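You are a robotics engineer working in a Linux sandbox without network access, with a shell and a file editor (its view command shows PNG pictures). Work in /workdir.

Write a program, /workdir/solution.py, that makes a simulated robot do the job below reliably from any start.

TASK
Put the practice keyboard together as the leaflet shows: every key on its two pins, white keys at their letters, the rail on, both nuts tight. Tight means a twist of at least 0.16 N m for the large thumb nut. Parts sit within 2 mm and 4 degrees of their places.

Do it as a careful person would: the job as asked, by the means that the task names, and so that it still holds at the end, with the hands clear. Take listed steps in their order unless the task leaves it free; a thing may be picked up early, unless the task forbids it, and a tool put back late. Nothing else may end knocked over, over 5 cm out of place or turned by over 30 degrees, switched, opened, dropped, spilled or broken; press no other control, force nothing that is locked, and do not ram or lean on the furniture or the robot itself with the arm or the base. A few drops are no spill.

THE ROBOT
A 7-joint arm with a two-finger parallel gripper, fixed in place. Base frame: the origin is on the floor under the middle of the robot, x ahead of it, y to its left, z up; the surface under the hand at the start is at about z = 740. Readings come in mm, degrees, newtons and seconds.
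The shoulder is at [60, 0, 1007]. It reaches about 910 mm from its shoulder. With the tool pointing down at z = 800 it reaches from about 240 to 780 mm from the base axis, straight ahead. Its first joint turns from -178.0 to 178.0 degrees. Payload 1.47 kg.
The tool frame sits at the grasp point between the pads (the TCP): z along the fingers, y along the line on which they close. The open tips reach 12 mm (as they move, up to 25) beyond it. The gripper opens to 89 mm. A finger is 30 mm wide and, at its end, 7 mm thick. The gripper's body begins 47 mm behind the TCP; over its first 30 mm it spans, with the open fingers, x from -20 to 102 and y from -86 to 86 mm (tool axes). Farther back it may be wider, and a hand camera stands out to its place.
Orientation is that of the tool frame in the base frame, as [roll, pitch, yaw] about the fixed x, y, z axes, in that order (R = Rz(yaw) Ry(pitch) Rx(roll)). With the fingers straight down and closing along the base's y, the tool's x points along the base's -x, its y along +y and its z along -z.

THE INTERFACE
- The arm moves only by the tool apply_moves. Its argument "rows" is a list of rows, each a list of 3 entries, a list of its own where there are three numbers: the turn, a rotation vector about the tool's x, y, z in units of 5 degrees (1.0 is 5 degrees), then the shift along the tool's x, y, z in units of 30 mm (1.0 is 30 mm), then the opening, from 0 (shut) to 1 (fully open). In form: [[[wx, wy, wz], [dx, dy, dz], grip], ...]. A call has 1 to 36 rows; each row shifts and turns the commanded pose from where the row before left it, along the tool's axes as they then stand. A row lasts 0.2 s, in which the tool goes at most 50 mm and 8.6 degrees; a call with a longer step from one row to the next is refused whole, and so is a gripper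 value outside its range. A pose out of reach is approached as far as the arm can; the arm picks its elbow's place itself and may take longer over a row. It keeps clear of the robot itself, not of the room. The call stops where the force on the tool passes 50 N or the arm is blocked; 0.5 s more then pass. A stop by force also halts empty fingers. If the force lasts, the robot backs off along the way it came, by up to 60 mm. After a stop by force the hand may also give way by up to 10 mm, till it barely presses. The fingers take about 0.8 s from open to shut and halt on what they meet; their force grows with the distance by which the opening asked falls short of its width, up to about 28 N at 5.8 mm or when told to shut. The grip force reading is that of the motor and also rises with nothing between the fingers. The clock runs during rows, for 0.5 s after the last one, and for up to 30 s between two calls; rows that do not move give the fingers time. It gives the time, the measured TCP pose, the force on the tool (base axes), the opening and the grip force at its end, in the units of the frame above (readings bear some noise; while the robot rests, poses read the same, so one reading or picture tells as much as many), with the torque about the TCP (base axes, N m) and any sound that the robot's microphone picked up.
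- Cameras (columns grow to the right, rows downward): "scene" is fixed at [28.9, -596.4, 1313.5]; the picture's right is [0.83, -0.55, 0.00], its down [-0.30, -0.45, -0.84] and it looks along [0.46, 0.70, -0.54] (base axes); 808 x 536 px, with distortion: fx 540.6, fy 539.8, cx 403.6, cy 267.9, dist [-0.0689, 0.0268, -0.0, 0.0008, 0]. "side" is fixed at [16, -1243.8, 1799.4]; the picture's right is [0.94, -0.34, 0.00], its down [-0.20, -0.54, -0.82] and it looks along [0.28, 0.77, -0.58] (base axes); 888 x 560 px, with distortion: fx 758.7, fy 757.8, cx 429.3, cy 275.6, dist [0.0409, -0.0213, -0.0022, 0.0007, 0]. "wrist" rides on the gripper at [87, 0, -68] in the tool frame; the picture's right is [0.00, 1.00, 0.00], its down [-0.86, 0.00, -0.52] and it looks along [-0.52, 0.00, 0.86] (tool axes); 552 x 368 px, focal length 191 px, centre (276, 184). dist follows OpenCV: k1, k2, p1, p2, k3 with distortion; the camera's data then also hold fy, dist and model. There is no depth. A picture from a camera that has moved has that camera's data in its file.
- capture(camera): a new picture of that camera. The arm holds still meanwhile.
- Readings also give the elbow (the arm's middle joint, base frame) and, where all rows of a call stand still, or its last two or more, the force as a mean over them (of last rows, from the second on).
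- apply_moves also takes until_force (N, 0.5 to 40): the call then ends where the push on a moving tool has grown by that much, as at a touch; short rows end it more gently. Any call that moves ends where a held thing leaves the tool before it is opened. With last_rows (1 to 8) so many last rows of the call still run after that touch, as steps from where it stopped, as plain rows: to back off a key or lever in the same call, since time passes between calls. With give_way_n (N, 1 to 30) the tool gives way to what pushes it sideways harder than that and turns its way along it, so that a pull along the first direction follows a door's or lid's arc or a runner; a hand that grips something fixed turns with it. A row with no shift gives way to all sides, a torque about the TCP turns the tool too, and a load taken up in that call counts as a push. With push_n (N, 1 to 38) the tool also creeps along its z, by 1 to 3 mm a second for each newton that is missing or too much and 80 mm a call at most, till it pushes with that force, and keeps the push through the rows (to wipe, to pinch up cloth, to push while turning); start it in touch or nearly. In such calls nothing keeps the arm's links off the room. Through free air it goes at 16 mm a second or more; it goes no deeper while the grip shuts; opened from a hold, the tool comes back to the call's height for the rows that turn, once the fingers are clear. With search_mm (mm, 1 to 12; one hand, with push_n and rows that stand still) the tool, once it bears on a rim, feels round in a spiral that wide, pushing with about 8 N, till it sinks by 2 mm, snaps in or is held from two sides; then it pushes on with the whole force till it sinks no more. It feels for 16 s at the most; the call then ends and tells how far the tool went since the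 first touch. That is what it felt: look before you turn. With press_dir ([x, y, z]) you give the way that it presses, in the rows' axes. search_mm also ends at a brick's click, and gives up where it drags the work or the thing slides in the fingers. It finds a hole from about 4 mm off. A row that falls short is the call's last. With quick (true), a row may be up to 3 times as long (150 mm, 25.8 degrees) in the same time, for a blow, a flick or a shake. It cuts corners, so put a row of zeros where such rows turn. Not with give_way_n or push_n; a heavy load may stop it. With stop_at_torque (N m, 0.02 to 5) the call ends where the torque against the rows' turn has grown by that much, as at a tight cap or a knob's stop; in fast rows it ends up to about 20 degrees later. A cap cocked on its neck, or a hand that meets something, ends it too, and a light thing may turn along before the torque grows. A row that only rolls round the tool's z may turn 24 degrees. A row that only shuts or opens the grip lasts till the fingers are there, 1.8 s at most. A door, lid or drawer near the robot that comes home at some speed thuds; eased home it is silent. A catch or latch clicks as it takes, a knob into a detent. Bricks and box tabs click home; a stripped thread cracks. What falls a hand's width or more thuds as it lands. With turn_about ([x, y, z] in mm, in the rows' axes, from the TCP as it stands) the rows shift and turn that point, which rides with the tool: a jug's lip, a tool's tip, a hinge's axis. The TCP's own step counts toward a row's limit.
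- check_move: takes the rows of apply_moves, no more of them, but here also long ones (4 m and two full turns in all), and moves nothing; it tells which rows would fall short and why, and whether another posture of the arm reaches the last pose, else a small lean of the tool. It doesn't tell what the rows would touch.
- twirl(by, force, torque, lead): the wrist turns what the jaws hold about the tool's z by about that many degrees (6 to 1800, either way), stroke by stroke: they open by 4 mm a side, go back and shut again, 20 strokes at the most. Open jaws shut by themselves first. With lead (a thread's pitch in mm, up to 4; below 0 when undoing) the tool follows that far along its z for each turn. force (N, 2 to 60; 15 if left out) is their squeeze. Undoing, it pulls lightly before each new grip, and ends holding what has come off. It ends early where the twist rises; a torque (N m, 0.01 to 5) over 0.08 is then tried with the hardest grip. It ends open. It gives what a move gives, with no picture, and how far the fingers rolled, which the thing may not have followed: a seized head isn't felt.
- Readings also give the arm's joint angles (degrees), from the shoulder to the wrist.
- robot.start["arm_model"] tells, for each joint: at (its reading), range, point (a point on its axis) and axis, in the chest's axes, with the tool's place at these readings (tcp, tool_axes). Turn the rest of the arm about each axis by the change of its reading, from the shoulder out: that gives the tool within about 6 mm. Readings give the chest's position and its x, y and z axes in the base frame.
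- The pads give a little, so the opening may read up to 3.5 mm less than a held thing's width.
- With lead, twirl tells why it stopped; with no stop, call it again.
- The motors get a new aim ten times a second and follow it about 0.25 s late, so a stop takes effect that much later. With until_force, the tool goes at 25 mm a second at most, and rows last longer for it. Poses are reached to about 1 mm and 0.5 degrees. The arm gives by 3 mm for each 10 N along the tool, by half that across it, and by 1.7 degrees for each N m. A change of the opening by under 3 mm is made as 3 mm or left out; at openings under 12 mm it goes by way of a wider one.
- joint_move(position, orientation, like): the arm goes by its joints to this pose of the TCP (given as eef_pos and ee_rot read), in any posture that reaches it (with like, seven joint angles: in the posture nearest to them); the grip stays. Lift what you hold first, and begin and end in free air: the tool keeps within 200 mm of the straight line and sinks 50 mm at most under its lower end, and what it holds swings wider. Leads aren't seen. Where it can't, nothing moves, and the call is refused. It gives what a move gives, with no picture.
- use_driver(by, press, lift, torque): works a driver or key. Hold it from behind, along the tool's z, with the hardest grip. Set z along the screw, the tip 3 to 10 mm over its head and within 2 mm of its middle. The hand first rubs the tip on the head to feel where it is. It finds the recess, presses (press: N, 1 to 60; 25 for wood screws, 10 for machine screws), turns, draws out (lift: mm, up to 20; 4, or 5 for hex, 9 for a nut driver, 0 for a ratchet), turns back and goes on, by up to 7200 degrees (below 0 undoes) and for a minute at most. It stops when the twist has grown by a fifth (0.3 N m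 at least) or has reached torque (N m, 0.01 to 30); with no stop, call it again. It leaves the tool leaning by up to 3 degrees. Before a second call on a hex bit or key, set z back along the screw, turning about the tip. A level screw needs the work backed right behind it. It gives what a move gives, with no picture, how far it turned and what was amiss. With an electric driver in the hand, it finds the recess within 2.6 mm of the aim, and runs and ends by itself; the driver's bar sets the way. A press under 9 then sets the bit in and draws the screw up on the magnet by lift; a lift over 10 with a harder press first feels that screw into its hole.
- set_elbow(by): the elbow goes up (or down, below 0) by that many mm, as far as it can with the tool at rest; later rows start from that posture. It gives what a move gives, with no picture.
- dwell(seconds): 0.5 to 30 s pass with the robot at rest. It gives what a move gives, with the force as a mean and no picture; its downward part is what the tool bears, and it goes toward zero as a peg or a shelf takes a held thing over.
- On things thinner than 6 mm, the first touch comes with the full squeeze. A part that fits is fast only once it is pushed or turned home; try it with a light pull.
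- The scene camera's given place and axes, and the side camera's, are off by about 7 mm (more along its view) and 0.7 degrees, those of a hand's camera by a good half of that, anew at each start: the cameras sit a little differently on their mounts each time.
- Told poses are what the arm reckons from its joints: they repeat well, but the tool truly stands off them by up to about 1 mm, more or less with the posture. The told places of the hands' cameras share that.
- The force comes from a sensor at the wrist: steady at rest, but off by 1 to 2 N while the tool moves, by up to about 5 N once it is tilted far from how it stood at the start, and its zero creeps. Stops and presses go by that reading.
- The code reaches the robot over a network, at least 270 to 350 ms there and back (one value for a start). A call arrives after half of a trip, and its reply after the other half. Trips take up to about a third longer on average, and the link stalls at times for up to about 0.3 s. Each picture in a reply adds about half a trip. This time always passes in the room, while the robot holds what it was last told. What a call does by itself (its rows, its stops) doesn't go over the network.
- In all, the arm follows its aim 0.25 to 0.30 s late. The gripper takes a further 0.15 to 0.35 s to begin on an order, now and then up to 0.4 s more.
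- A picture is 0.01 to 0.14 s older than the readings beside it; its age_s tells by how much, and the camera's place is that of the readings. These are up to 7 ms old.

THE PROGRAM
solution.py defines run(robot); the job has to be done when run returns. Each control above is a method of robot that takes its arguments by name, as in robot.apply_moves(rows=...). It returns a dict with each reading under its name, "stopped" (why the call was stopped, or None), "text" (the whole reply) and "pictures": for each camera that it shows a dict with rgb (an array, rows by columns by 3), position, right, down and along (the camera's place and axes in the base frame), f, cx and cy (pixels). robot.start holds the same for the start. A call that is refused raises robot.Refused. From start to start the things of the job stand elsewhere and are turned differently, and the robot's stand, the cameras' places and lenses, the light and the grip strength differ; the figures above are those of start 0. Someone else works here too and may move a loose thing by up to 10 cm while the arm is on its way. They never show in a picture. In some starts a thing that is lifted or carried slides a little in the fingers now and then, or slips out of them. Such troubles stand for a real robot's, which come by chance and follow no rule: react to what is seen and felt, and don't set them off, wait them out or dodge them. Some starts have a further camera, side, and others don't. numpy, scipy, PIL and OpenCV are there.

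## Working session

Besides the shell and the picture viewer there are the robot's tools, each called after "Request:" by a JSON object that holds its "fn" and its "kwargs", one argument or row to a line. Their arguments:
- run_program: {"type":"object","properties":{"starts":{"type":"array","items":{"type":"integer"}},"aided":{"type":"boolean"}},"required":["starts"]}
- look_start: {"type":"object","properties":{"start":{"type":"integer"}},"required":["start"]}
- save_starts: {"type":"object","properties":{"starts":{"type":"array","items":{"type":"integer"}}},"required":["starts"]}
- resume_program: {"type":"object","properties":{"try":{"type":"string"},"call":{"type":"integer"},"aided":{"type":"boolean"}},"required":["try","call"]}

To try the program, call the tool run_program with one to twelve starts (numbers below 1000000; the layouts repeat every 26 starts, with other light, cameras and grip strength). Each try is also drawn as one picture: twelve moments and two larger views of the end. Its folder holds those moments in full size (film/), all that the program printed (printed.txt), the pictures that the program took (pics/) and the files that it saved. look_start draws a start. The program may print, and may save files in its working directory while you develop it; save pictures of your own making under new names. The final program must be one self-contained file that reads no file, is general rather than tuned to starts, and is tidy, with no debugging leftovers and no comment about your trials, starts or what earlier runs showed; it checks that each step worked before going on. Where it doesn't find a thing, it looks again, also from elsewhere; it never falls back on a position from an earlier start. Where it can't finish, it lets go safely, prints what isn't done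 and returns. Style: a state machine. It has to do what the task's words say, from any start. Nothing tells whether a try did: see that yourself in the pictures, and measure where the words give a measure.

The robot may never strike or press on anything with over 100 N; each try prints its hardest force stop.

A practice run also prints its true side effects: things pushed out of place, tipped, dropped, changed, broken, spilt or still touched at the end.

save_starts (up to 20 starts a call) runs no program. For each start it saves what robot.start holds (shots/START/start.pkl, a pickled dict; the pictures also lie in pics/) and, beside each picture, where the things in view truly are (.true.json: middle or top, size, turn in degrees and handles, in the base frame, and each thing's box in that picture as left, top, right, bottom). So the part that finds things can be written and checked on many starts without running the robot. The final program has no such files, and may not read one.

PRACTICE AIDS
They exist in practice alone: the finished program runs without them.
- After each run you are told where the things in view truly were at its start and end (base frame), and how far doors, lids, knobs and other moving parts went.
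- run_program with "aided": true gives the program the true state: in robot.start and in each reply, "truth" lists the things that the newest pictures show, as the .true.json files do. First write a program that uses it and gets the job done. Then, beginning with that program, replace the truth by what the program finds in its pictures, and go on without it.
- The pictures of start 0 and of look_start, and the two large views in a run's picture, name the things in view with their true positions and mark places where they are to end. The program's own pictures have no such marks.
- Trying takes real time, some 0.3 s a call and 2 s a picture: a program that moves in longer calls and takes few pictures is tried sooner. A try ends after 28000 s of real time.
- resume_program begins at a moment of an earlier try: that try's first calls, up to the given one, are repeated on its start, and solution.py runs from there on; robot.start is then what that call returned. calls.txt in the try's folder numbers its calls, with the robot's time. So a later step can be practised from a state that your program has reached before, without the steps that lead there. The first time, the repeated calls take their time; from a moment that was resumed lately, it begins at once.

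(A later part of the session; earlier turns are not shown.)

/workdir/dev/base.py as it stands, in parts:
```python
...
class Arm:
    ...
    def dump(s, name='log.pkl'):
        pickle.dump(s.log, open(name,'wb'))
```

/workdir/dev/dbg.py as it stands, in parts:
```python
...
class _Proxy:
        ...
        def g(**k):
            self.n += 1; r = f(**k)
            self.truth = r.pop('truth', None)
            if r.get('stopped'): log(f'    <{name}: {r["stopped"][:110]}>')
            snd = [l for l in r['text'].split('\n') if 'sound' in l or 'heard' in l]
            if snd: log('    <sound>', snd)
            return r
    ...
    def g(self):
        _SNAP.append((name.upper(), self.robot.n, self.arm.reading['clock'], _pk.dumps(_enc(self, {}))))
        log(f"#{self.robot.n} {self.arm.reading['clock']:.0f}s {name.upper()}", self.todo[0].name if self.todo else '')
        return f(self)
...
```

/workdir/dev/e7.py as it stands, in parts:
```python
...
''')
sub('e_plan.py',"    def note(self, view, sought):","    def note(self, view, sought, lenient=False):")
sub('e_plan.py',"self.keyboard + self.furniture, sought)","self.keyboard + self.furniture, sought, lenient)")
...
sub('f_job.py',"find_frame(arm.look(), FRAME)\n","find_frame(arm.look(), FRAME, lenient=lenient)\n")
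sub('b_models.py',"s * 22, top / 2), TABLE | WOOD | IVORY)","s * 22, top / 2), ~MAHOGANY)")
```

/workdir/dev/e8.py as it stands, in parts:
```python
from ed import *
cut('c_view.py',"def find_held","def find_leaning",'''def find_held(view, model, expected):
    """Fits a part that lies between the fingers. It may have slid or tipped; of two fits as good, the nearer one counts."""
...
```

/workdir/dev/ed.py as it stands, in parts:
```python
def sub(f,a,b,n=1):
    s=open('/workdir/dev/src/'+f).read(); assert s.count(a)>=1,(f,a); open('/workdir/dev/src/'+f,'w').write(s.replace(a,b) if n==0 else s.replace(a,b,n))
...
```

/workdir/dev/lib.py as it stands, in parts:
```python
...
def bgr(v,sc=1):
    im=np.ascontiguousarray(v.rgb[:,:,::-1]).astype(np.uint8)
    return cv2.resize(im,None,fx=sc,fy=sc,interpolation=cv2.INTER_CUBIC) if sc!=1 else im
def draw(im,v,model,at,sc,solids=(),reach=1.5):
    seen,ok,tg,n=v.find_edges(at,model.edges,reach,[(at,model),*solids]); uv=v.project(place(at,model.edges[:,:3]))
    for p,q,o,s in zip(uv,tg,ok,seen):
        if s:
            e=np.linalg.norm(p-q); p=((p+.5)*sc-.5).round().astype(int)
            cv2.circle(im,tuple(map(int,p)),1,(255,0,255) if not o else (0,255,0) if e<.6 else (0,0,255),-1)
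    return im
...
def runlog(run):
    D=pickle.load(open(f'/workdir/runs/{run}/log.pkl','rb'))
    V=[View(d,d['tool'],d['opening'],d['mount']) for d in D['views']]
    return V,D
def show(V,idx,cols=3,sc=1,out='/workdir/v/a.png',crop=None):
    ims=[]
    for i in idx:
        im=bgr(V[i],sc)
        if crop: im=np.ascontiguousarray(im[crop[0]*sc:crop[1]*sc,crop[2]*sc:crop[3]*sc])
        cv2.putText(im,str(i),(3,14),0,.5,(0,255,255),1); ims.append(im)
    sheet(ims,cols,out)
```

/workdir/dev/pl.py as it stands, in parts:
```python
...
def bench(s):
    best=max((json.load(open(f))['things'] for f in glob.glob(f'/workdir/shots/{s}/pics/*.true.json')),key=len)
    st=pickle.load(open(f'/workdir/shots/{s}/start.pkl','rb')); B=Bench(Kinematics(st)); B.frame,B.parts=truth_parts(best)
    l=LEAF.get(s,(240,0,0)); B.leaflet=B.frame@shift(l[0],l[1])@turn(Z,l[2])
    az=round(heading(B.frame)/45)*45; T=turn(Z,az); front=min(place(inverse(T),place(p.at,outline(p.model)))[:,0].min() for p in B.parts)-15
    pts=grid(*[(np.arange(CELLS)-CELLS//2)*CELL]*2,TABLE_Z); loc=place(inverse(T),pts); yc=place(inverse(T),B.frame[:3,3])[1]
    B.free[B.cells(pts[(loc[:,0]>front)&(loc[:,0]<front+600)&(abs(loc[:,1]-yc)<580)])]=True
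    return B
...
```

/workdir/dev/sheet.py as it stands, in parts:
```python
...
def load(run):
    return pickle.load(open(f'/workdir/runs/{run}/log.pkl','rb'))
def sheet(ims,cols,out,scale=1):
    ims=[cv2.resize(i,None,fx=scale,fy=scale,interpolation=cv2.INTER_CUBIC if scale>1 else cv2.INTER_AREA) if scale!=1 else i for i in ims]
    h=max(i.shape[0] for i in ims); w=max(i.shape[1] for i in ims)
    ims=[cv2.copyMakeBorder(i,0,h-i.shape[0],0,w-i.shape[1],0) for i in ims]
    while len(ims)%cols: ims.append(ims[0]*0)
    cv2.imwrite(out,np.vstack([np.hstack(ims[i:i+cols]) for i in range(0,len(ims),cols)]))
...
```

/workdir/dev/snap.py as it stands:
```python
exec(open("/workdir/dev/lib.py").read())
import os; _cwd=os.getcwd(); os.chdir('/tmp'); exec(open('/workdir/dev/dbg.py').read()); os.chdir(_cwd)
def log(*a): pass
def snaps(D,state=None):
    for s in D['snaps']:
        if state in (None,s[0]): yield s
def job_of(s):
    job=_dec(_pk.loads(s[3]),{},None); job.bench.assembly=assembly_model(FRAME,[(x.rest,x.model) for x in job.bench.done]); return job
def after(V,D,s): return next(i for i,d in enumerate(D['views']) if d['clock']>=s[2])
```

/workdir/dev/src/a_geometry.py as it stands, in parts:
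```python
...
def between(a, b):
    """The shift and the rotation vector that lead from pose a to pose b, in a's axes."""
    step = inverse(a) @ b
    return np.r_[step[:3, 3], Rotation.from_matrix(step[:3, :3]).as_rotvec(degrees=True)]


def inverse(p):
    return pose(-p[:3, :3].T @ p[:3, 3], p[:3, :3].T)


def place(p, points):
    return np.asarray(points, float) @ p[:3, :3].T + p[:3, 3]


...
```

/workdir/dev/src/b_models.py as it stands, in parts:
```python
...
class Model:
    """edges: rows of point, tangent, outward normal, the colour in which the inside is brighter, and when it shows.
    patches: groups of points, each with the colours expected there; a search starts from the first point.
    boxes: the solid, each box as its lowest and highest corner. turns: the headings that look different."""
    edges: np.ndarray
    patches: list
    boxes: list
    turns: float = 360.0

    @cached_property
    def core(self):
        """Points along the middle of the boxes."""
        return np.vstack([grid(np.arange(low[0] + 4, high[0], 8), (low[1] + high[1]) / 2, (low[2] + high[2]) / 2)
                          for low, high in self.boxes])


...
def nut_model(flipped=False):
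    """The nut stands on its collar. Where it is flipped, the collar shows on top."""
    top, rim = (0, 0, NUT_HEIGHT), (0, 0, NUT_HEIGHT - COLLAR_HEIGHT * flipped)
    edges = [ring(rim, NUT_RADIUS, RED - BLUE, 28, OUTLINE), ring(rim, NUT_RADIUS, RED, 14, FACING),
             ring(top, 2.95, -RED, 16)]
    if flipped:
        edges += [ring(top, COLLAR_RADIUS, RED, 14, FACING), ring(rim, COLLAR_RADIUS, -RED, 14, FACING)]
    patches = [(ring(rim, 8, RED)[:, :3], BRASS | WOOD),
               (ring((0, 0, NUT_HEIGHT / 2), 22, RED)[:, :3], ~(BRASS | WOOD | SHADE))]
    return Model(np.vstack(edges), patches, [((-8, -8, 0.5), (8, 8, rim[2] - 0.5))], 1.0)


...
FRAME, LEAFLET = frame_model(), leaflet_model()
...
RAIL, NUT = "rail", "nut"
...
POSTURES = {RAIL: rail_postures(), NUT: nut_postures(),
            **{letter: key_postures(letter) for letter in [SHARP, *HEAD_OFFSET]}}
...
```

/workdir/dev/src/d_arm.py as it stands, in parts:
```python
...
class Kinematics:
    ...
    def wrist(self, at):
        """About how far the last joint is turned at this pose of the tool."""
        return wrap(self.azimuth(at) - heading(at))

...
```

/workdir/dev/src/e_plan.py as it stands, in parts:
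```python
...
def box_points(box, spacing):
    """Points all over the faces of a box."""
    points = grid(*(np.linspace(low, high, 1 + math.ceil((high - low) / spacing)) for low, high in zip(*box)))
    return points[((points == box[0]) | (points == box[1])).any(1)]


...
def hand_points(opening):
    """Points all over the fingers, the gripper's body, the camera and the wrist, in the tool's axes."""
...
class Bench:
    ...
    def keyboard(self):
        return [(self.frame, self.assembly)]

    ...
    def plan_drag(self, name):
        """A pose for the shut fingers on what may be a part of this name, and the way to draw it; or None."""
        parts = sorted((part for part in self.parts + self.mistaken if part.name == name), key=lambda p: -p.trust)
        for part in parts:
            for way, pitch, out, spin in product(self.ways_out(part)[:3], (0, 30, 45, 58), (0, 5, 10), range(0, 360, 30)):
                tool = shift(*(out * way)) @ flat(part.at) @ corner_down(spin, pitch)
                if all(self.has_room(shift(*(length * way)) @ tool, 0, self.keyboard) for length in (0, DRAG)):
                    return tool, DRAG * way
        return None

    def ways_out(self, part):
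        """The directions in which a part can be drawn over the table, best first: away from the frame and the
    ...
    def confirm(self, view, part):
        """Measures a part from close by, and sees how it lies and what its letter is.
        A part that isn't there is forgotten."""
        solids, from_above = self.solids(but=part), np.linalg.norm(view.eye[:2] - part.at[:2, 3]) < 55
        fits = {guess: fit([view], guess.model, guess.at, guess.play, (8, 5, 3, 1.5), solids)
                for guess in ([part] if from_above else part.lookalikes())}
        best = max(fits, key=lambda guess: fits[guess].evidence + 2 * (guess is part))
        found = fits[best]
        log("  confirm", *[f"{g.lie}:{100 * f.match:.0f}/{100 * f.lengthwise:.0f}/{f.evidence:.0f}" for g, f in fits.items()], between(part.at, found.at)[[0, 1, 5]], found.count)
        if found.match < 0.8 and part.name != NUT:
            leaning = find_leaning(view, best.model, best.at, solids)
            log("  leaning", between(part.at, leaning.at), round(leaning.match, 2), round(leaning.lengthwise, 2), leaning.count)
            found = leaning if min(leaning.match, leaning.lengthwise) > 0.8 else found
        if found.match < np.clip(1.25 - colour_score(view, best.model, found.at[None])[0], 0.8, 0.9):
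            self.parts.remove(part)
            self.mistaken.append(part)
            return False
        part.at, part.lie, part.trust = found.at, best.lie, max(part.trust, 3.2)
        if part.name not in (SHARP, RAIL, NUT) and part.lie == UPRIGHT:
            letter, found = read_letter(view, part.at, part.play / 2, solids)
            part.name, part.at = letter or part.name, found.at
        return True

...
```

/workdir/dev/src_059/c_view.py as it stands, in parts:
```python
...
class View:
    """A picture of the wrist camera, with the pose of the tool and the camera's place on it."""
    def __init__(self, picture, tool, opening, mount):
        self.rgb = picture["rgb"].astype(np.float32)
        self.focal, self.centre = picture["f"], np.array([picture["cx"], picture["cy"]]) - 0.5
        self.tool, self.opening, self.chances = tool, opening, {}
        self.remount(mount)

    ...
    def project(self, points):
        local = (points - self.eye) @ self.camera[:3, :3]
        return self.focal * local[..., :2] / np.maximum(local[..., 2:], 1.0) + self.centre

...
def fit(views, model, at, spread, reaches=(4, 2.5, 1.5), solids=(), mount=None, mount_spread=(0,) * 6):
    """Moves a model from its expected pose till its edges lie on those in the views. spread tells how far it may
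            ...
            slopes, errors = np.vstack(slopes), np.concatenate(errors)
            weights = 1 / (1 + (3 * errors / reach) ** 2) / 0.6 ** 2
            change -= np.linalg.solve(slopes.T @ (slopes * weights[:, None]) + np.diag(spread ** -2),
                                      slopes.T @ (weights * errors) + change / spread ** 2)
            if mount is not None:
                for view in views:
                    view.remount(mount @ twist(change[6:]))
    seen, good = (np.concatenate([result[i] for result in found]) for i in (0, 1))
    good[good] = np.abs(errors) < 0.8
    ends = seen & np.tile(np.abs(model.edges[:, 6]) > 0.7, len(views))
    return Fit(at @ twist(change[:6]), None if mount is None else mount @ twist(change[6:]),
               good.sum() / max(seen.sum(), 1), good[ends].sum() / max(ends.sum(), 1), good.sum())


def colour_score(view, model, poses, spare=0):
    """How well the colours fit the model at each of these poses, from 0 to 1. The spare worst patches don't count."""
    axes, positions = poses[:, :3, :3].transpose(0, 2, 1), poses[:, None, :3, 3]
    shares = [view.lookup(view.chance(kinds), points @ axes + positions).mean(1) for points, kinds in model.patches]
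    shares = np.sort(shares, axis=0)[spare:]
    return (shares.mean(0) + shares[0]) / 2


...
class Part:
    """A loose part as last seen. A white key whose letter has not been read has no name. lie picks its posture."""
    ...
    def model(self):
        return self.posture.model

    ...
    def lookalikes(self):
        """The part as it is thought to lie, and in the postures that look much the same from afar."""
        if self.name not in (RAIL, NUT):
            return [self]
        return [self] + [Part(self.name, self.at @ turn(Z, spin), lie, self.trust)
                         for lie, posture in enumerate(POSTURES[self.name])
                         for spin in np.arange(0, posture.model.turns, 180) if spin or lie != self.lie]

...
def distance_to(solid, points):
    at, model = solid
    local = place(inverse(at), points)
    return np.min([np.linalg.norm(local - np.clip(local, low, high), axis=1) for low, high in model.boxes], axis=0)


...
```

View /workdir/v/a.png

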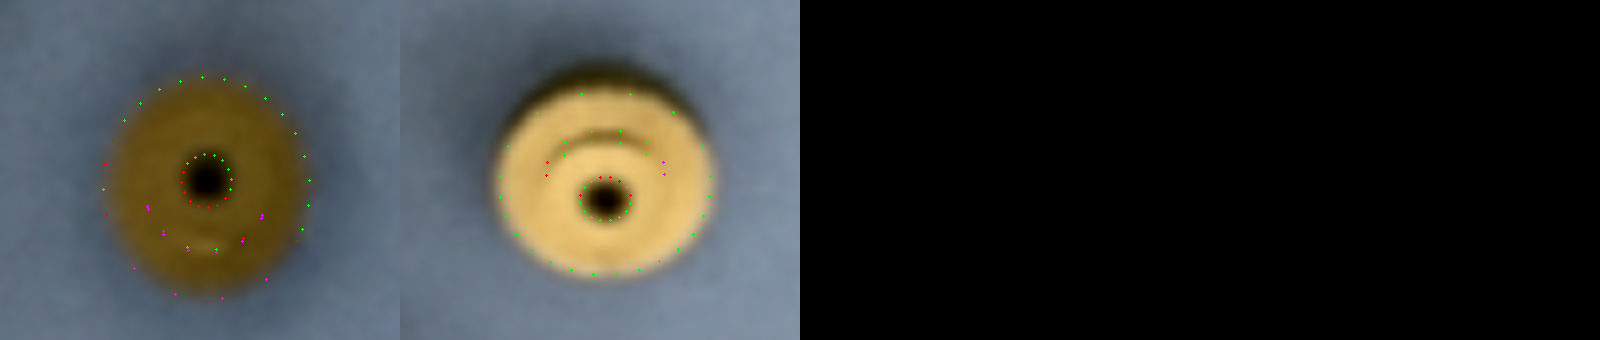

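```bash
cd /workdir/dev; cat > q5.py <<'E'
exec(open('/workdir/dev/snap.py').read())
V,D=runlog('061_start59'); ims=[]
for s in snaps(D,'APPROACH'):
    i=after(V,D,s)
    job=job_of(s); p=job.grasp.part
    i=next(k for k,d in enumerate(D['views']) if d['clock']>s[2]+1)
    if i in (11,13,16,17):
        v=V[i]; m=POSTURES[NUT][0].model
        f=fit([v],m,p.at,p.play,(8,5,3,1.5)); c=(v.project(p.at[:3,3]+6*Z)*8).astype(int)
        im=draw(bgr(v,8),v,m,f.at,8)[c[1]-170:c[1]+170,c[0]-200:c[0]+200]; ims.append(np.ascontiguousarray(im)); print(i,f.match,(v.eye-p.at[:3,3]).round(), f.at[:3,3],colour_score(v,m,f.at[None]))
sheet(ims,4,'/workdir/v/a.png')
V,D=runlog('061_start54')
for s in snaps(D,'PICK'):
    job=job_of(s); g=job.grasp; pts=hand_points(g.opening); d=distance_to(job.bench.keyboard[0],place(g.tool,pts)); k=d.argmin()
    print(s[1],g.rank,round(d[k],1),pts[k],place(inverse(job.bench.frame)@g.tool,pts[k]))
show(V,[13,18,19,20,21,22],3,1,'/workdir/v/b.png')
E
python q5.py; grep -n -A12 "#7[0-9] .*PICK" ../runs/061_start54/log.txt | cut -c1-150
```

```text
11 0.7105263157894737 [ 22.  88. 178.] [522.68 470.38 740.  ] [1.]
13 0.8108108108108109 [ 78.  46. 178.] [616.42 419.47 740.  ] [1.]
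16 0.9736842105263158 [-56.  71. 192.] [522.27 471.7  740.  ] [1.]
17 0.7105263157894737 [ 83.  36. 178.] [522.11 470.99 740.  ] [1.]
31 2 44.1 [-60. -20. -76.] [ 147.81 -108.8    95.05]
45 2 108.0 [-15.  -65.9 -46.6] [ 176.85 -207.92   73.91]
58 0.0 319.4 [-15.  -65.9 -46.6] [  39.94 -425.47   75.  ]
74 0.5 22.7 [ 15.  -65.9 -46.6] [ 131.12 -127.13   61.45]
133 3 26.1 [-25. -45. -47.] [166.19 -88.06  67.61]
146 0.0 319.7 [-15.  -65.9 -46.6] [  39.04 -425.84   75.  ]
68:#74 160s PICK nut
69-  down True [-0.52 -0.21 -0.07  0.06  0.   -0.18] 31.1
70-   [pic 20]
71-  track [ 0.71 -0.52  0.  ] 0.9 0.93 45
72-  grip 23.2 28.0 [-1.4 -1.1  0.6]
73-#79 167s SET_DOWN nut
74-  DROP [ 212.13 -135.22   78.4 ] 0.5
75-#81 171s LOOK_AROUND nut
76-   [pic 21]
77-   C[12, -249, -2]3.3 F[26, -357, 6]3.3 G[-56, 175, 1]3.3 A[-31, -194, 1]3.3 B[-49, 249, 5]3.3 black[-105, 377, 5]3.3 black[-32, 215, 3]3.3 black[-
78-#85 178s CHOOSE nut
79-#85 178s SURVEY nut
80-   [pic 22]
```

View /workdir/v/a.png

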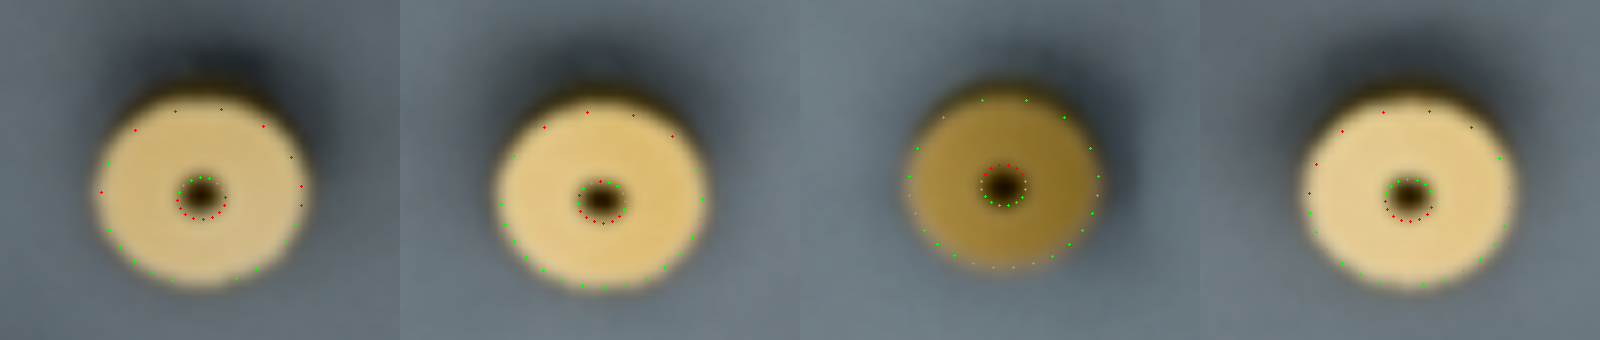

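View /workdir/v/b.png

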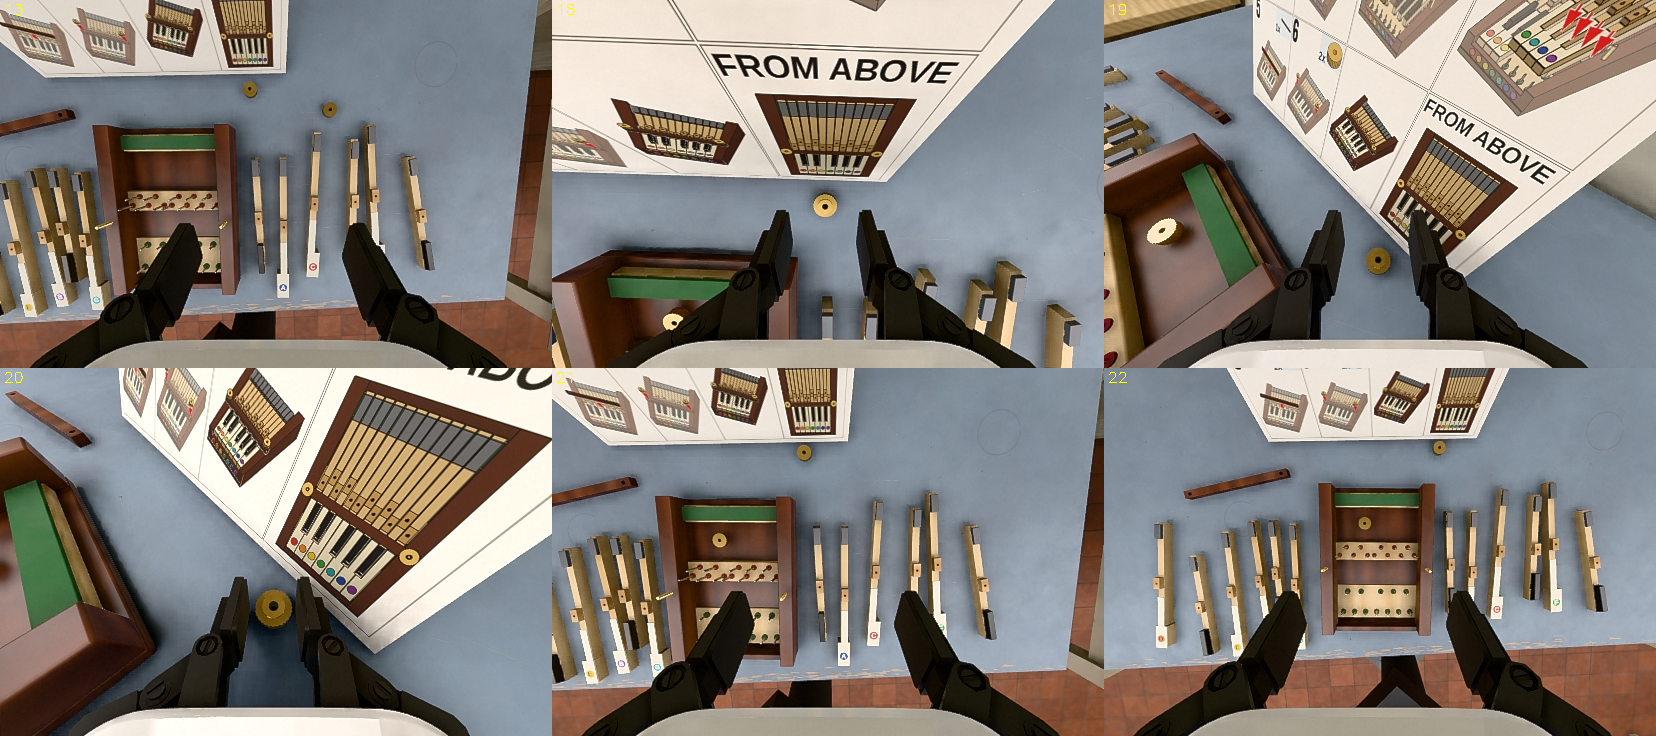

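```bash
cd /workdir/dev; cat > q6.py <<'E'
exec(open('/workdir/dev/snap.py').read())
V,D=runlog('061_start54'); fr=job_of(list(snaps(D,'PICK'))[0]).bench.frame
for i in (6,9,11,12,13,14,16,18,19,20,21,22):
    f=fit([V[i]],FRAME,fr,(6,6,0.5,0.1,0.1,1),(8,5,3,1.5)); print(i,round(D['views'][i]['clock']),between(fr,f.at)[[0,1,5]],round(f.match,2),f.count,[t['name'][-6:] for t in D['views'][i]['truth'] or []][:3])
E
python q6.py; cat > q7.py <<'E'
exec(open('/workdir/dev/snap.py').read())
import os,re
from multiprocessing import Pool
def one(r):
    out=[]
    try: D=pickle.load(open(f'/workdir/runs/{r}/log.pkl','rb'))
    except Exception: return out
    if not isinstance(D,dict) or 'snaps' not in D: return out
    for s in D['snaps']:
        if s[0]!='APPROACH': continue
        try: job=job_of(s); p=job.grasp.part
        except Exception: continue
        if p.name!=NUT: continue
        d=next((d for d in D['views'] if d['clock']>s[2]+1),None)
        if d is None: continue
        ts=[t for t in d.get('truth') or [] if 'nut' in t['name'] and np.linalg.norm(np.array(t['centre'][:2])-p.at[:2,3])<12]
        lie=None
        if ts: lie=2 if 45<ts[0].get('tilt',0)<135 else int(ts[0].get('tilt',0)>=135)
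        out.append((r,d,p.at,getattr(p,'lie',0),lie,bool(d.get('truth'))))
    return out
R=[r for r in sorted(os.listdir('/workdir/runs')) if r[:3]>='020']
A=[x for o in Pool(8).map(one,R) for x in o]
pickle.dump(A,open('/tmp/nutviews.pkl','wb')); print(len(A),Counter((a[4],a[5]) for a in A))
E
python q7.py; grep -h "confirm" ../runs/0[345]*/log.txt | awk 'NF<8' | grep -oE "confirm 0:[0-9]+" | cut -d: -f2 | awk '{h[int($1/5)*5]++} END{for(k in h) print k,h[k]}' | sort -n | tr '\n' ';'
```

```text
6 34 [-0.2   0.56  0.06] 0.95 511 [' frame', ' c key', 'ck key']
9 59 [0.   1.16 0.01] 0.93 359 [' frame', ' c key', 'ck key']
11 74 [0. 0. 0.] 0.0 0 [' frame', ' c key', 'ck key']
12 79 [0. 0. 0.] 0.0 0 [' frame', ' c key', 'ck key']
13 90 [0.03 1.1  0.07] 0.92 321 []
14 97 [0. 0. 0.] 0.0 0 []
16 125 [-10.09   5.98   0.12] 0.52 15 []
18 151 [-0.02  9.28  0.31] 0.67 2 []
19 160 [ 3.25  5.98 -0.42] 0.31 29 []
20 165 [0.   3.69 0.24] 1.0 1 []
21 178 [-5.74  4.79 -0.6 ] 0.92 330 [' frame', ' c key', 'ck key']
22 184 [-6.07  4.41 -0.68] 0.95 511 [' frame', ' c key', 'ck key']
230 Counter({(0, True): 100, (1, True): 71, (None, False): 47, (2, True): 11, (None, True): 1})
0 3;5 2;15 2;20 1;25 3;30 1;35 2;40 1;45 2;55 2;60 1;65 1;75 2;80 3;85 4;90 22;95 156;100 364;
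```

```bash
cd /workdir/dev; sed -n 56,84p ../runs/061_start54/calls.txt | awk '{printf "%s:%s:%s ", $1,$2,substr($4,1,4)}'; echo; grep -E "^#|pic|GOT" ../runs/061_start54/log.txt | sed -n 28,52p | tr '\n' ' '; echo; cat > q8.py <<'E'
exec(open('/workdir/dev/snap.py').read())
V,D=runlog('061_start54'); fr=job_of(list(snaps(D,'PICK'))[0]).bench.frame
new=fit([V[22]],FRAME,fr,(6,6,0.5,0.1,0.1,1),(8,5,3,1.5)).at
ims=[]
for i in (18,19,20):
    im=bgr(V[i],2)
    for at,c in ((fr,(0,0,255)),(new,(0,255,0))):
        for box in FRAME.boxes[:2]:
            P=V[i].project(place(at,box_points(box,5)[box_points(box,5)[:,2]>50])); L=place(inverse(V[i].camera),place(at,box_points(box,5)[box_points(box,5)[:,2]>50]))
            B=box_points(box,5); B=B[B[:,2]>50]; e=(np.abs(B[:,0])>145)|(np.abs(np.abs(B[:,1])-96)>10.5)
            for p in P[e&(L[:,2]>10)]: cv2.circle(im,tuple(((p+.5)*2).astype(int)),1,c,-1)
    ims.append(np.ascontiguousarray(im[250:736,:640]))
sheet(ims,3,'/workdir/v/a.png')
E
python q8.py
```

```text
56:123.8:appl 57:124.9:join 58:125.2:capt 59:126.9:appl 60:127.9:join 61:130.2:appl 62:130.5:capt 63:132.3:appl 64:139.4:appl 65:142.8:appl 66:144.7:appl 67:147.1:appl 68:150.0:appl 69:151.2:join 70:151.5:capt 71:153.3:appl 72:157.2:appl 73:159.6:join 74:159.9:capt 75:161.5:appl 76:162.6:join 77:164.9:appl 78:165.2:capt 79:167.2:appl 80:169.1:appl 81:171.1:appl 82:172.6:appl 83:176.2:appl 84:177.6:join 
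#50 105s SET_DOWN nut #54 118s CHOOSE nut #54 118s APPROACH nut    [pic 16] #58 125s PICK nut    [pic 17]   GOT #66 145s CHOOSE nut #66 145s APPROACH nut    [pic 18] #70 151s CHOOSE nut #70 151s APPROACH nut    [pic 19] #74 160s PICK nut    [pic 20] #79 167s SET_DOWN nut #81 171s LOOK_AROUND nut    [pic 21] #85 178s CHOOSE nut #85 178s SURVEY nut    [pic 22]    [pic 23]    [pic 24]    [pic 25]    [pic 26] 
```

View /workdir/v/a.png

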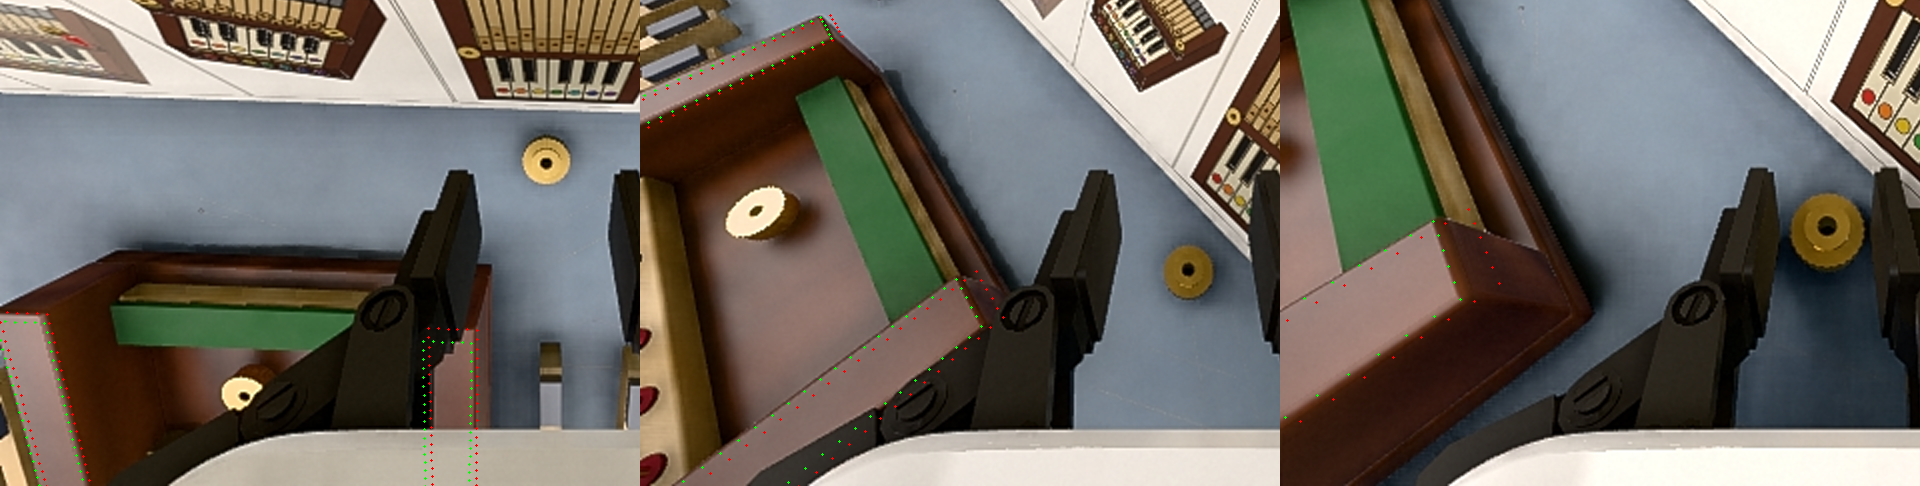

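```bash
cd /workdir/dev; python - <<'E'
import pickle,os,numpy as np
for r in sorted(os.listdir('/workdir/runs')):
    if r[:3] in('061','055','048'):
        D=pickle.load(open(f'/workdir/runs/{r}/log.pkl','rb'))
        e=[i for i,d in enumerate(D['views']) if not d['truth']]
        F=np.array([t['centre'][:2] for d in D['views'] for t in d['truth'] or [] if t['name']=='key frame'])
        print(r,len(D['views']),e[:12],np.ptp(F,axis=0))
E
sed -n 50,66p ../runs/061_start54/log.txt | cut -c1-200; ls ../runs/061_start54/film | head -20
```

```text
048_start320 66 [] [0. 0.]
048_start60 87 [] [0. 0.]
048_start61 68 [] [0. 0.]
048_start62 125 [] [0. 0.]
048_start63 127 [] [0. 0.]
048_start64 94 [] [0. 0.]
055_start56 147 [] [0. 0.]
055_start65 137 [] [0. 0.]
055_start67 81 [] [0. 0.]
055_start69 74 [] [0. 0.]
055_start71 115 [] [0. 0.]
055_start74 77 [] [0. 0.]
061_start100 33 [20, 21, 22, 23] [0. 0.]
061_start54 39 [13, 14, 15, 16, 17, 18, 19, 20] [6. 1.]
061_start55 21 [] [0. 0.]
061_start57 38 [] [0. 0.]
061_start59 92 [] [0. 0.]
061_start63 31 [] [0. 0.]
061_start66 39 [] [0. 0.]
061_start70 21 [] [0. 0.]
061_start72 24 [] [0. 0.]
061_start73 25 [] [0. 0.]
061_start75 23 [] [0. 0.]
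061_start76 67 [21, 22, 23, 24] [0. 0.]
  confirm 0:100/100/37 1:59/57/9 2:88/60/13 2:50/83/0 [-0.02 -0.04  0.  ] 37
#58 125s PICK nut
  down True [ 0.13  0.18  0.   -0.   -0.1  -0.18] 31.9
   [pic 17]
  track [-0.05  0.22  0.  ] 1.0 1.0 37
  grip 23.2 27.8 [-0.4  0.   0.3]
  brought 23.2 [-0.3 -0.3  0.1] [74.04 25.02 73.8 ]
  GOT
#66 145s CHOOSE nut
  grasp nut False 3 0 [  1.7   -1.7  -32.     7.85  18.96 -44.53] [ 212.48 -136.07  -42.12]
#66 145s APPROACH nut
   [pic 18]
  confirm 0:100/100/38 1:98/96/50 2:55/88/2 2:95/88/18 [-0.42  1.31  0.  ] 51
#70 151s CHOOSE nut
  grasp nut False 0.5 1 [ -0.    13.83 -26.93  49.02  49.02 -79.99] [ 213.05 -134.81  -42.12]
#70 151s APPROACH nut
   [pic 19]
00_0s.png
01_18s.png
02_49s.png
03_72s.png
04_90s.png
05_110s.png
06_139s.png
07_167s.png
08_205s.png
09_253s.png
10_320s.png
11_358s.png
```

```bash
cd /workdir/runs/061_start54/film; python - <<'E'
import cv2,glob,numpy as np,sys
sys.path.insert(0,'/workdir/dev'); from sheet import sheet
f=sorted(glob.glob('*.png')); I=[cv2.imread(x) for x in f]; print(I[0].shape)
ims=[I[6]]+[np.clip(cv2.absdiff(I[k],I[1]).astype(int)*3,0,255).astype(np.uint8) for k in (5,6,7)]
sheet(ims,2,'/workdir/v/a.png')
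E
```

```text
(400, 640, 3)
```

View /workdir/v/a.png

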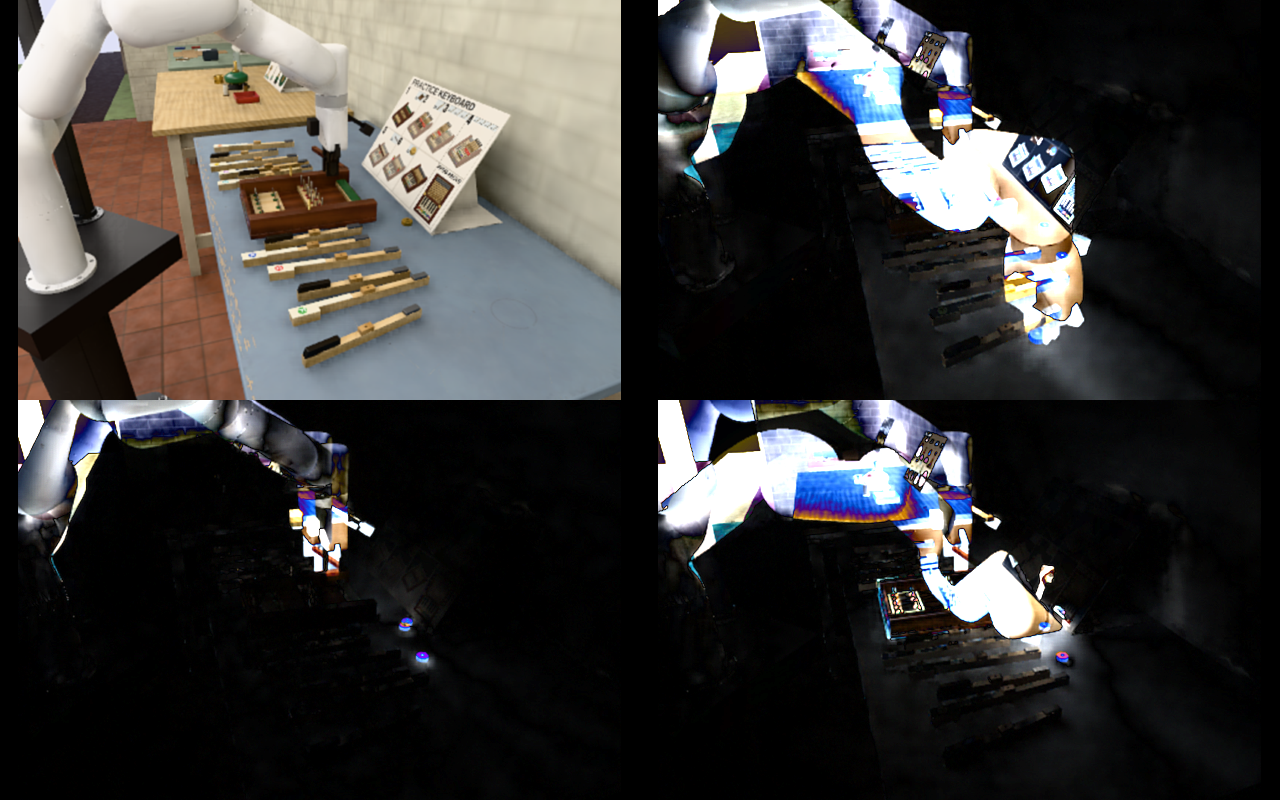

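```bash
cd /workdir/dev; cat > /tmp/ed4.py <<'E'
import sys; sys.path.insert(0,'/workdir/dev')
from ed import *
sub('b_models.py','''    boxes: the solid, each box as its lowest and highest corner. turns: the headings that look different."""''','''    boxes: the solid, each box as its lowest and highest corner. turns: the headings that look different.
    slack: by how many pixels an edge may be off; what shines looks larger than it is."""''')
sub('b_models.py','    turns: float = 360.0\n','    turns: float = 360.0\n    slack: float = 0.8\n')
sub('c_view.py','np.abs(errors) < 0.8','np.abs(errors) < model.slack')
E
python /tmp/ed4.py; cat > q9.py <<'E'
exec(open('/workdir/dev/snap.py').read())
from multiprocessing import Pool
A=pickle.load(open('/tmp/nutviews.pkl','rb'))
def one(a):
    r,d,at,lie0,lie,_=a; v=View(d,d['tool'],d['opening'],d['mount']); above=np.linalg.norm(v.eye[:2]-at[:2,3])<55
    out={}
    for sl in (0.8,1.0,1.2,1.5):
        for k in (0,1): POSTURES[NUT][k].model.slack=sl
        part=Part(NUT,at,lie0); F={g:fit([v],g.model,g.at,g.play,(8,5,3,1.5)) for g in ([part] if above else part.lookalikes())}
        best=max(F,key=lambda g:F[g].evidence+2*(g is part)); rest=[F[g].evidence for g in F if g.lie!=best.lie]
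        out[sl]=(best.lie,round(F[best].match,2),round(colour_score(v,best.model,F[best].at[None])[0],2),round(F[best].evidence-max(rest,default=-99)))
    return r,lie0,lie,above,out
O=Pool(8).map(one,A)
for sl in (0.8,1.0,1.2,1.5):
    print(sl,sorted(Counter((o[2],o[4][sl][0],o[4][sl][1]>=0.8) for o in O if not o[3]).items(),key=str))
for o in O:
    if o[4][0.8][0]!=o[4][1.2][0] or o[4][1.2][1]<0.85 or o[4][1.2][3]<6 or (o[2] is not None and o[2]!=o[4][1.2][0] and o[2]!=1): print(o[0][:3]+o[0][9:],o[1],o[2],int(o[3]),o[4][0.8],o[4][1.2],o[4][1.5])
E
python q9.py 2>&1 | sed 's/np.float64//g; s/np.float32//g; s/np.True_/T/g; s/np.False_/F/g' | tr -d '()' | head -70
```

```text
0.8 [0, 0, F, 8, 0, 0, T, 84, 0, 2, T, 3, 1, 1, F, 1, 1, 1, T, 37, 2, 2, T, 11, None, 0, T, 33, None, 1, T, 6, None, 2, F, 1, None, 2, T, 2]
1.0 [0, 0, T, 95, 1, 1, T, 38, 2, 2, T, 11, None, 0, T, 33, None, 1, T, 6, None, 2, F, 1, None, 2, T, 2]
1.2 [0, 0, T, 95, 1, 1, T, 38, 2, 2, T, 11, None, 0, T, 33, None, 1, T, 6, None, 2, F, 1, None, 2, T, 2]
1.5 [0, 0, T, 95, 1, 1, T, 38, 2, 2, T, 11, None, 0, T, 33, None, 1, T, 6, None, 2, F, 1, None, 2, T, 2]
02512 2 1 0 1, 0.92, 0.69, 24 1, 0.92, 0.69, 4 1, 0.92, 0.69, 4
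03931 2 None 1 2, 0.22, 0.96, 81 2, 0.22, 0.96, 81 2, 0.22, 0.96, 81
06154 0 None 0 2, 0.0, 0.28, 26 2, 0.0, 0.28, 26 2, 0.0, 0.28, 26
06159 0 0 0 2, 1.0, 0.88, 4 0, 1.0, 1.0, 14 0, 1.0, 1.0, 12
06159 0 0 0 2, 1.0, 0.88, 4 0, 1.0, 1.0, 14 0, 1.0, 1.0, 12
06159 0 0 0 2, 1.0, 0.89, 3 0, 1.0, 1.0, 14 0, 1.0, 1.0, 14
06159 1 1 1 1, 0.71, 0.94, 120 1, 0.82, 0.94, 132 1, 0.82, 0.94, 132
06159 1 1 1 1, 0.69, 0.94, 118 1, 0.8, 0.94, 130 1, 0.8, 0.94, 130
06159 1 1 1 1, 0.65, 1.0, 114 1, 0.76, 1.0, 126 1, 0.76, 1.0, 126
06159 1 1 1 1, 0.71, 0.94, 120 1, 0.8, 0.94, 130 1, 0.8, 0.94, 130
06159 1 1 1 1, 0.73, 1.0, 123 1, 0.79, 1.0, 129 1, 0.79, 1.0, 129
06159 1 1 1 1, 0.68, 0.94, 117 1, 0.8, 0.94, 129 1, 0.8, 0.94, 129
06159 1 1 1 1, 0.75, 0.94, 124 1, 0.8, 0.94, 130 1, 0.8, 0.94, 130
06159 1 1 1 1, 0.71, 1.0, 120 1, 0.8, 1.0, 130 1, 0.8, 1.0, 130
06159 1 1 1 1, 0.73, 0.94, 122 1, 0.8, 0.94, 130 1, 0.8, 0.94, 130
06159 1 1 1 1, 0.75, 0.94, 125 1, 0.81, 0.94, 131 1, 0.81, 0.94, 131
06159 1 1 1 1, 0.7, 0.88, 119 1, 0.8, 0.88, 129 1, 0.8, 0.88, 129
06159 1 1 1 1, 0.69, 0.94, 118 1, 0.76, 0.94, 126 1, 0.76, 0.94, 126
06159 1 1 1 1, 0.7, 0.94, 119 1, 0.8, 0.94, 129 1, 0.8, 0.94, 129
06159 1 1 1 1, 0.67, 0.94, 116 1, 0.76, 0.94, 126 1, 0.76, 0.94, 126
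06176 1 1 1 1, 0.61, 0.81, 110 1, 0.73, 0.81, 122 1, 0.75, 0.81, 124
06176 1 1 1 1, 0.76, 0.81, 126 1, 0.78, 0.81, 128 1, 0.78, 0.81, 128
06176 1 1 1 1, 0.67, 0.75, 116 1, 0.73, 0.75, 122 1, 0.75, 0.75, 124
06176 1 1 1 1, 0.61, 0.81, 110 1, 0.75, 0.81, 124 1, 0.76, 0.81, 126
06176 1 1 1 1, 0.61, 0.69, 110 1, 0.73, 0.69, 122 1, 0.73, 0.69, 122
06176 1 1 1 1, 0.7, 0.75, 119 1, 0.74, 0.75, 123 1, 0.76, 0.75, 125
06176 1 1 1 1, 0.62, 0.81, 111 1, 0.68, 0.81, 117 1, 0.68, 0.81, 117
06176 1 1 1 1, 0.66, 0.75, 115 1, 0.78, 0.75, 127 1, 0.78, 0.75, 127
06176 1 1 1 1, 0.59, 0.81, 108 1, 0.73, 0.81, 122 1, 0.75, 0.81, 124
06176 1 1 1 1, 0.68, 0.75, 117 1, 0.76, 0.75, 125 1, 0.76, 0.75, 125
06176 1 1 1 1, 0.69, 0.81, 118 1, 0.75, 0.81, 124 1, 0.76, 0.81, 126
06176 1 1 1 1, 0.71, 0.81, 120 1, 0.76, 0.81, 126 1, 0.76, 0.81, 126
06176 1 1 1 1, 0.65, 0.75, 114 1, 0.75, 0.75, 124 1, 0.75, 0.75, 124
06176 1 1 1 1, 0.72, 0.75, 121 1, 0.74, 0.75, 123 1, 0.76, 0.75, 125
```

```bash
cd /workdir/dev; cat > /tmp/ed5.py <<'E'
import sys; sys.path.insert(0,'/workdir/dev')
from ed import *
sub('b_models.py','[((-8, -8, 0.5), (8, 8, rim[2] - 0.5))], 1.0)','[((-8, -8, 0.5), (8, 8, rim[2] - 0.5))], turns=1.0, slack=1.1)')
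sub('e_plan.py','''        if found.match < np.clip(1.25 - colour_score(view, best.model, found.at[None])[0], 0.8, 0.9):
''','''        least = np.clip(1.25 - colour_score(view, best.model, found.at[None])[0], 0.8, 0.9)
        if found.match < (0.6 if from_above and part.name == NUT else least):
''')
sub('e_plan.py','''        A part that isn't there is forgotten."""
        solids, from_above''','''        A part that isn't there is forgotten. From straight above, a nut's collar hardly shows."""
        solids, from_above''')
E
python /tmp/ed5.py; ls ../shots | wc -l; cat > q10.py <<'E'
import cv2,glob,numpy as np,os
R=[]
def stats(f):
    im=cv2.imread(f).astype(np.float32); g=im.mean(2)
    def gm(x): return np.hypot(cv2.Sobel(x,cv2.CV_32F,1,0),cv2.Sobel(x,cv2.CV_32F,0,1))
    a,b=gm(g),gm(cv2.GaussianBlur(g,(0,0),1.5)); m=(b>np.percentile(b,97))&(a>=cv2.dilate(a,np.ones((3,3))))
    return np.median(a[m]/b[m]), g.mean(), (im.max(2)>250).mean(), np.median(np.abs(g-cv2.medianBlur(g,3))[b<10].mean())
for d in sorted(glob.glob('/workdir/shots/*')):
    f=glob.glob(d+'/pics/*wrist.png')
    if f: R.append((int(os.path.basename(d)),*stats(f[0])))
R=np.array(R); np.set_printoptions(precision=2,suppress=True,linewidth=200)
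for k,n in ((1,'sharp'),(2,'mean'),(3,'sat'),(4,'noise')):
    o=R[R[:,k].argsort()]; print(n,'lo',[(int(x[0]),round(float(x[k]),2)) for x in o[:7]],'med',round(np.median(o[:,k]),2),'hi',[(int(x[0]),round(float(x[k]),2)) for x in o[-5:]])
for r in ('061_start59','061_start76','061_start54'): print(r,np.round(stats(sorted(glob.glob(f'/workdir/runs/{r}/pics/*wrist.png'))[0]),2))
E
python q10.py
```

```text
126
sharp lo [(151, 1.66), (118, 1.71), (128, 1.72), (2, 1.73), (168, 1.74), (103, 1.75), (102, 1.76)] med 2.24 hi [(197, 2.63), (179, 2.66), (135, 2.67), (164, 2.69), (189, 2.73)]
mean lo [(169, 67.18), (119, 79.28), (145, 81.6), (165, 83.55), (117, 83.89), (175, 83.95), (108, 84.1)] med 102.96 hi [(7, 124.01), (188, 128.55), (194, 129.33), (23, 132.2), (102, 135.08)]
sat lo [(119, 0.0), (118, 0.0), (114, 0.0), (125, 0.0), (115, 0.0), (151, 0.0), (139, 0.0)] med 0.0 hi [(142, 0.08), (188, 0.09), (23, 0.09), (187, 0.1), (161, 0.12)]
noise lo [(151, 0.37), (102, 0.45), (158, 0.46), (104, 0.47), (142, 0.48), (192, 0.49), (150, 0.49)] med 0.91 hi [(141, 1.47), (117, 1.48), (101, 1.48), (153, 1.52), (167, 1.62)]
061_start59 [  1.69 104.52   0.     0.33]
061_start76 [  1.84 104.29   0.     0.82]
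061_start54 [  2.43 109.21   0.     0.87]
```

```bash
cd /workdir/dev; python - <<'E'
import sys; sys.path.insert(0,'/workdir/dev')
from ed import *
sub('e_plan.py','''            for way, pitch, out, spin in product(self.ways_out(part)[:3], (0, 30, 45, 58), (0, 5, 10), range(0, 360, 30)):
''','''            ways, spins = self.ways_out(part)[:3], range(0, 360, 30)
            for way, pitch, out, spin in product(ways, (0, 30, 45, 58), (0, 5, 10), spins):
''')
E
./mk.sh dbg.py
```

```text
1838 /workdir/solution.py
```

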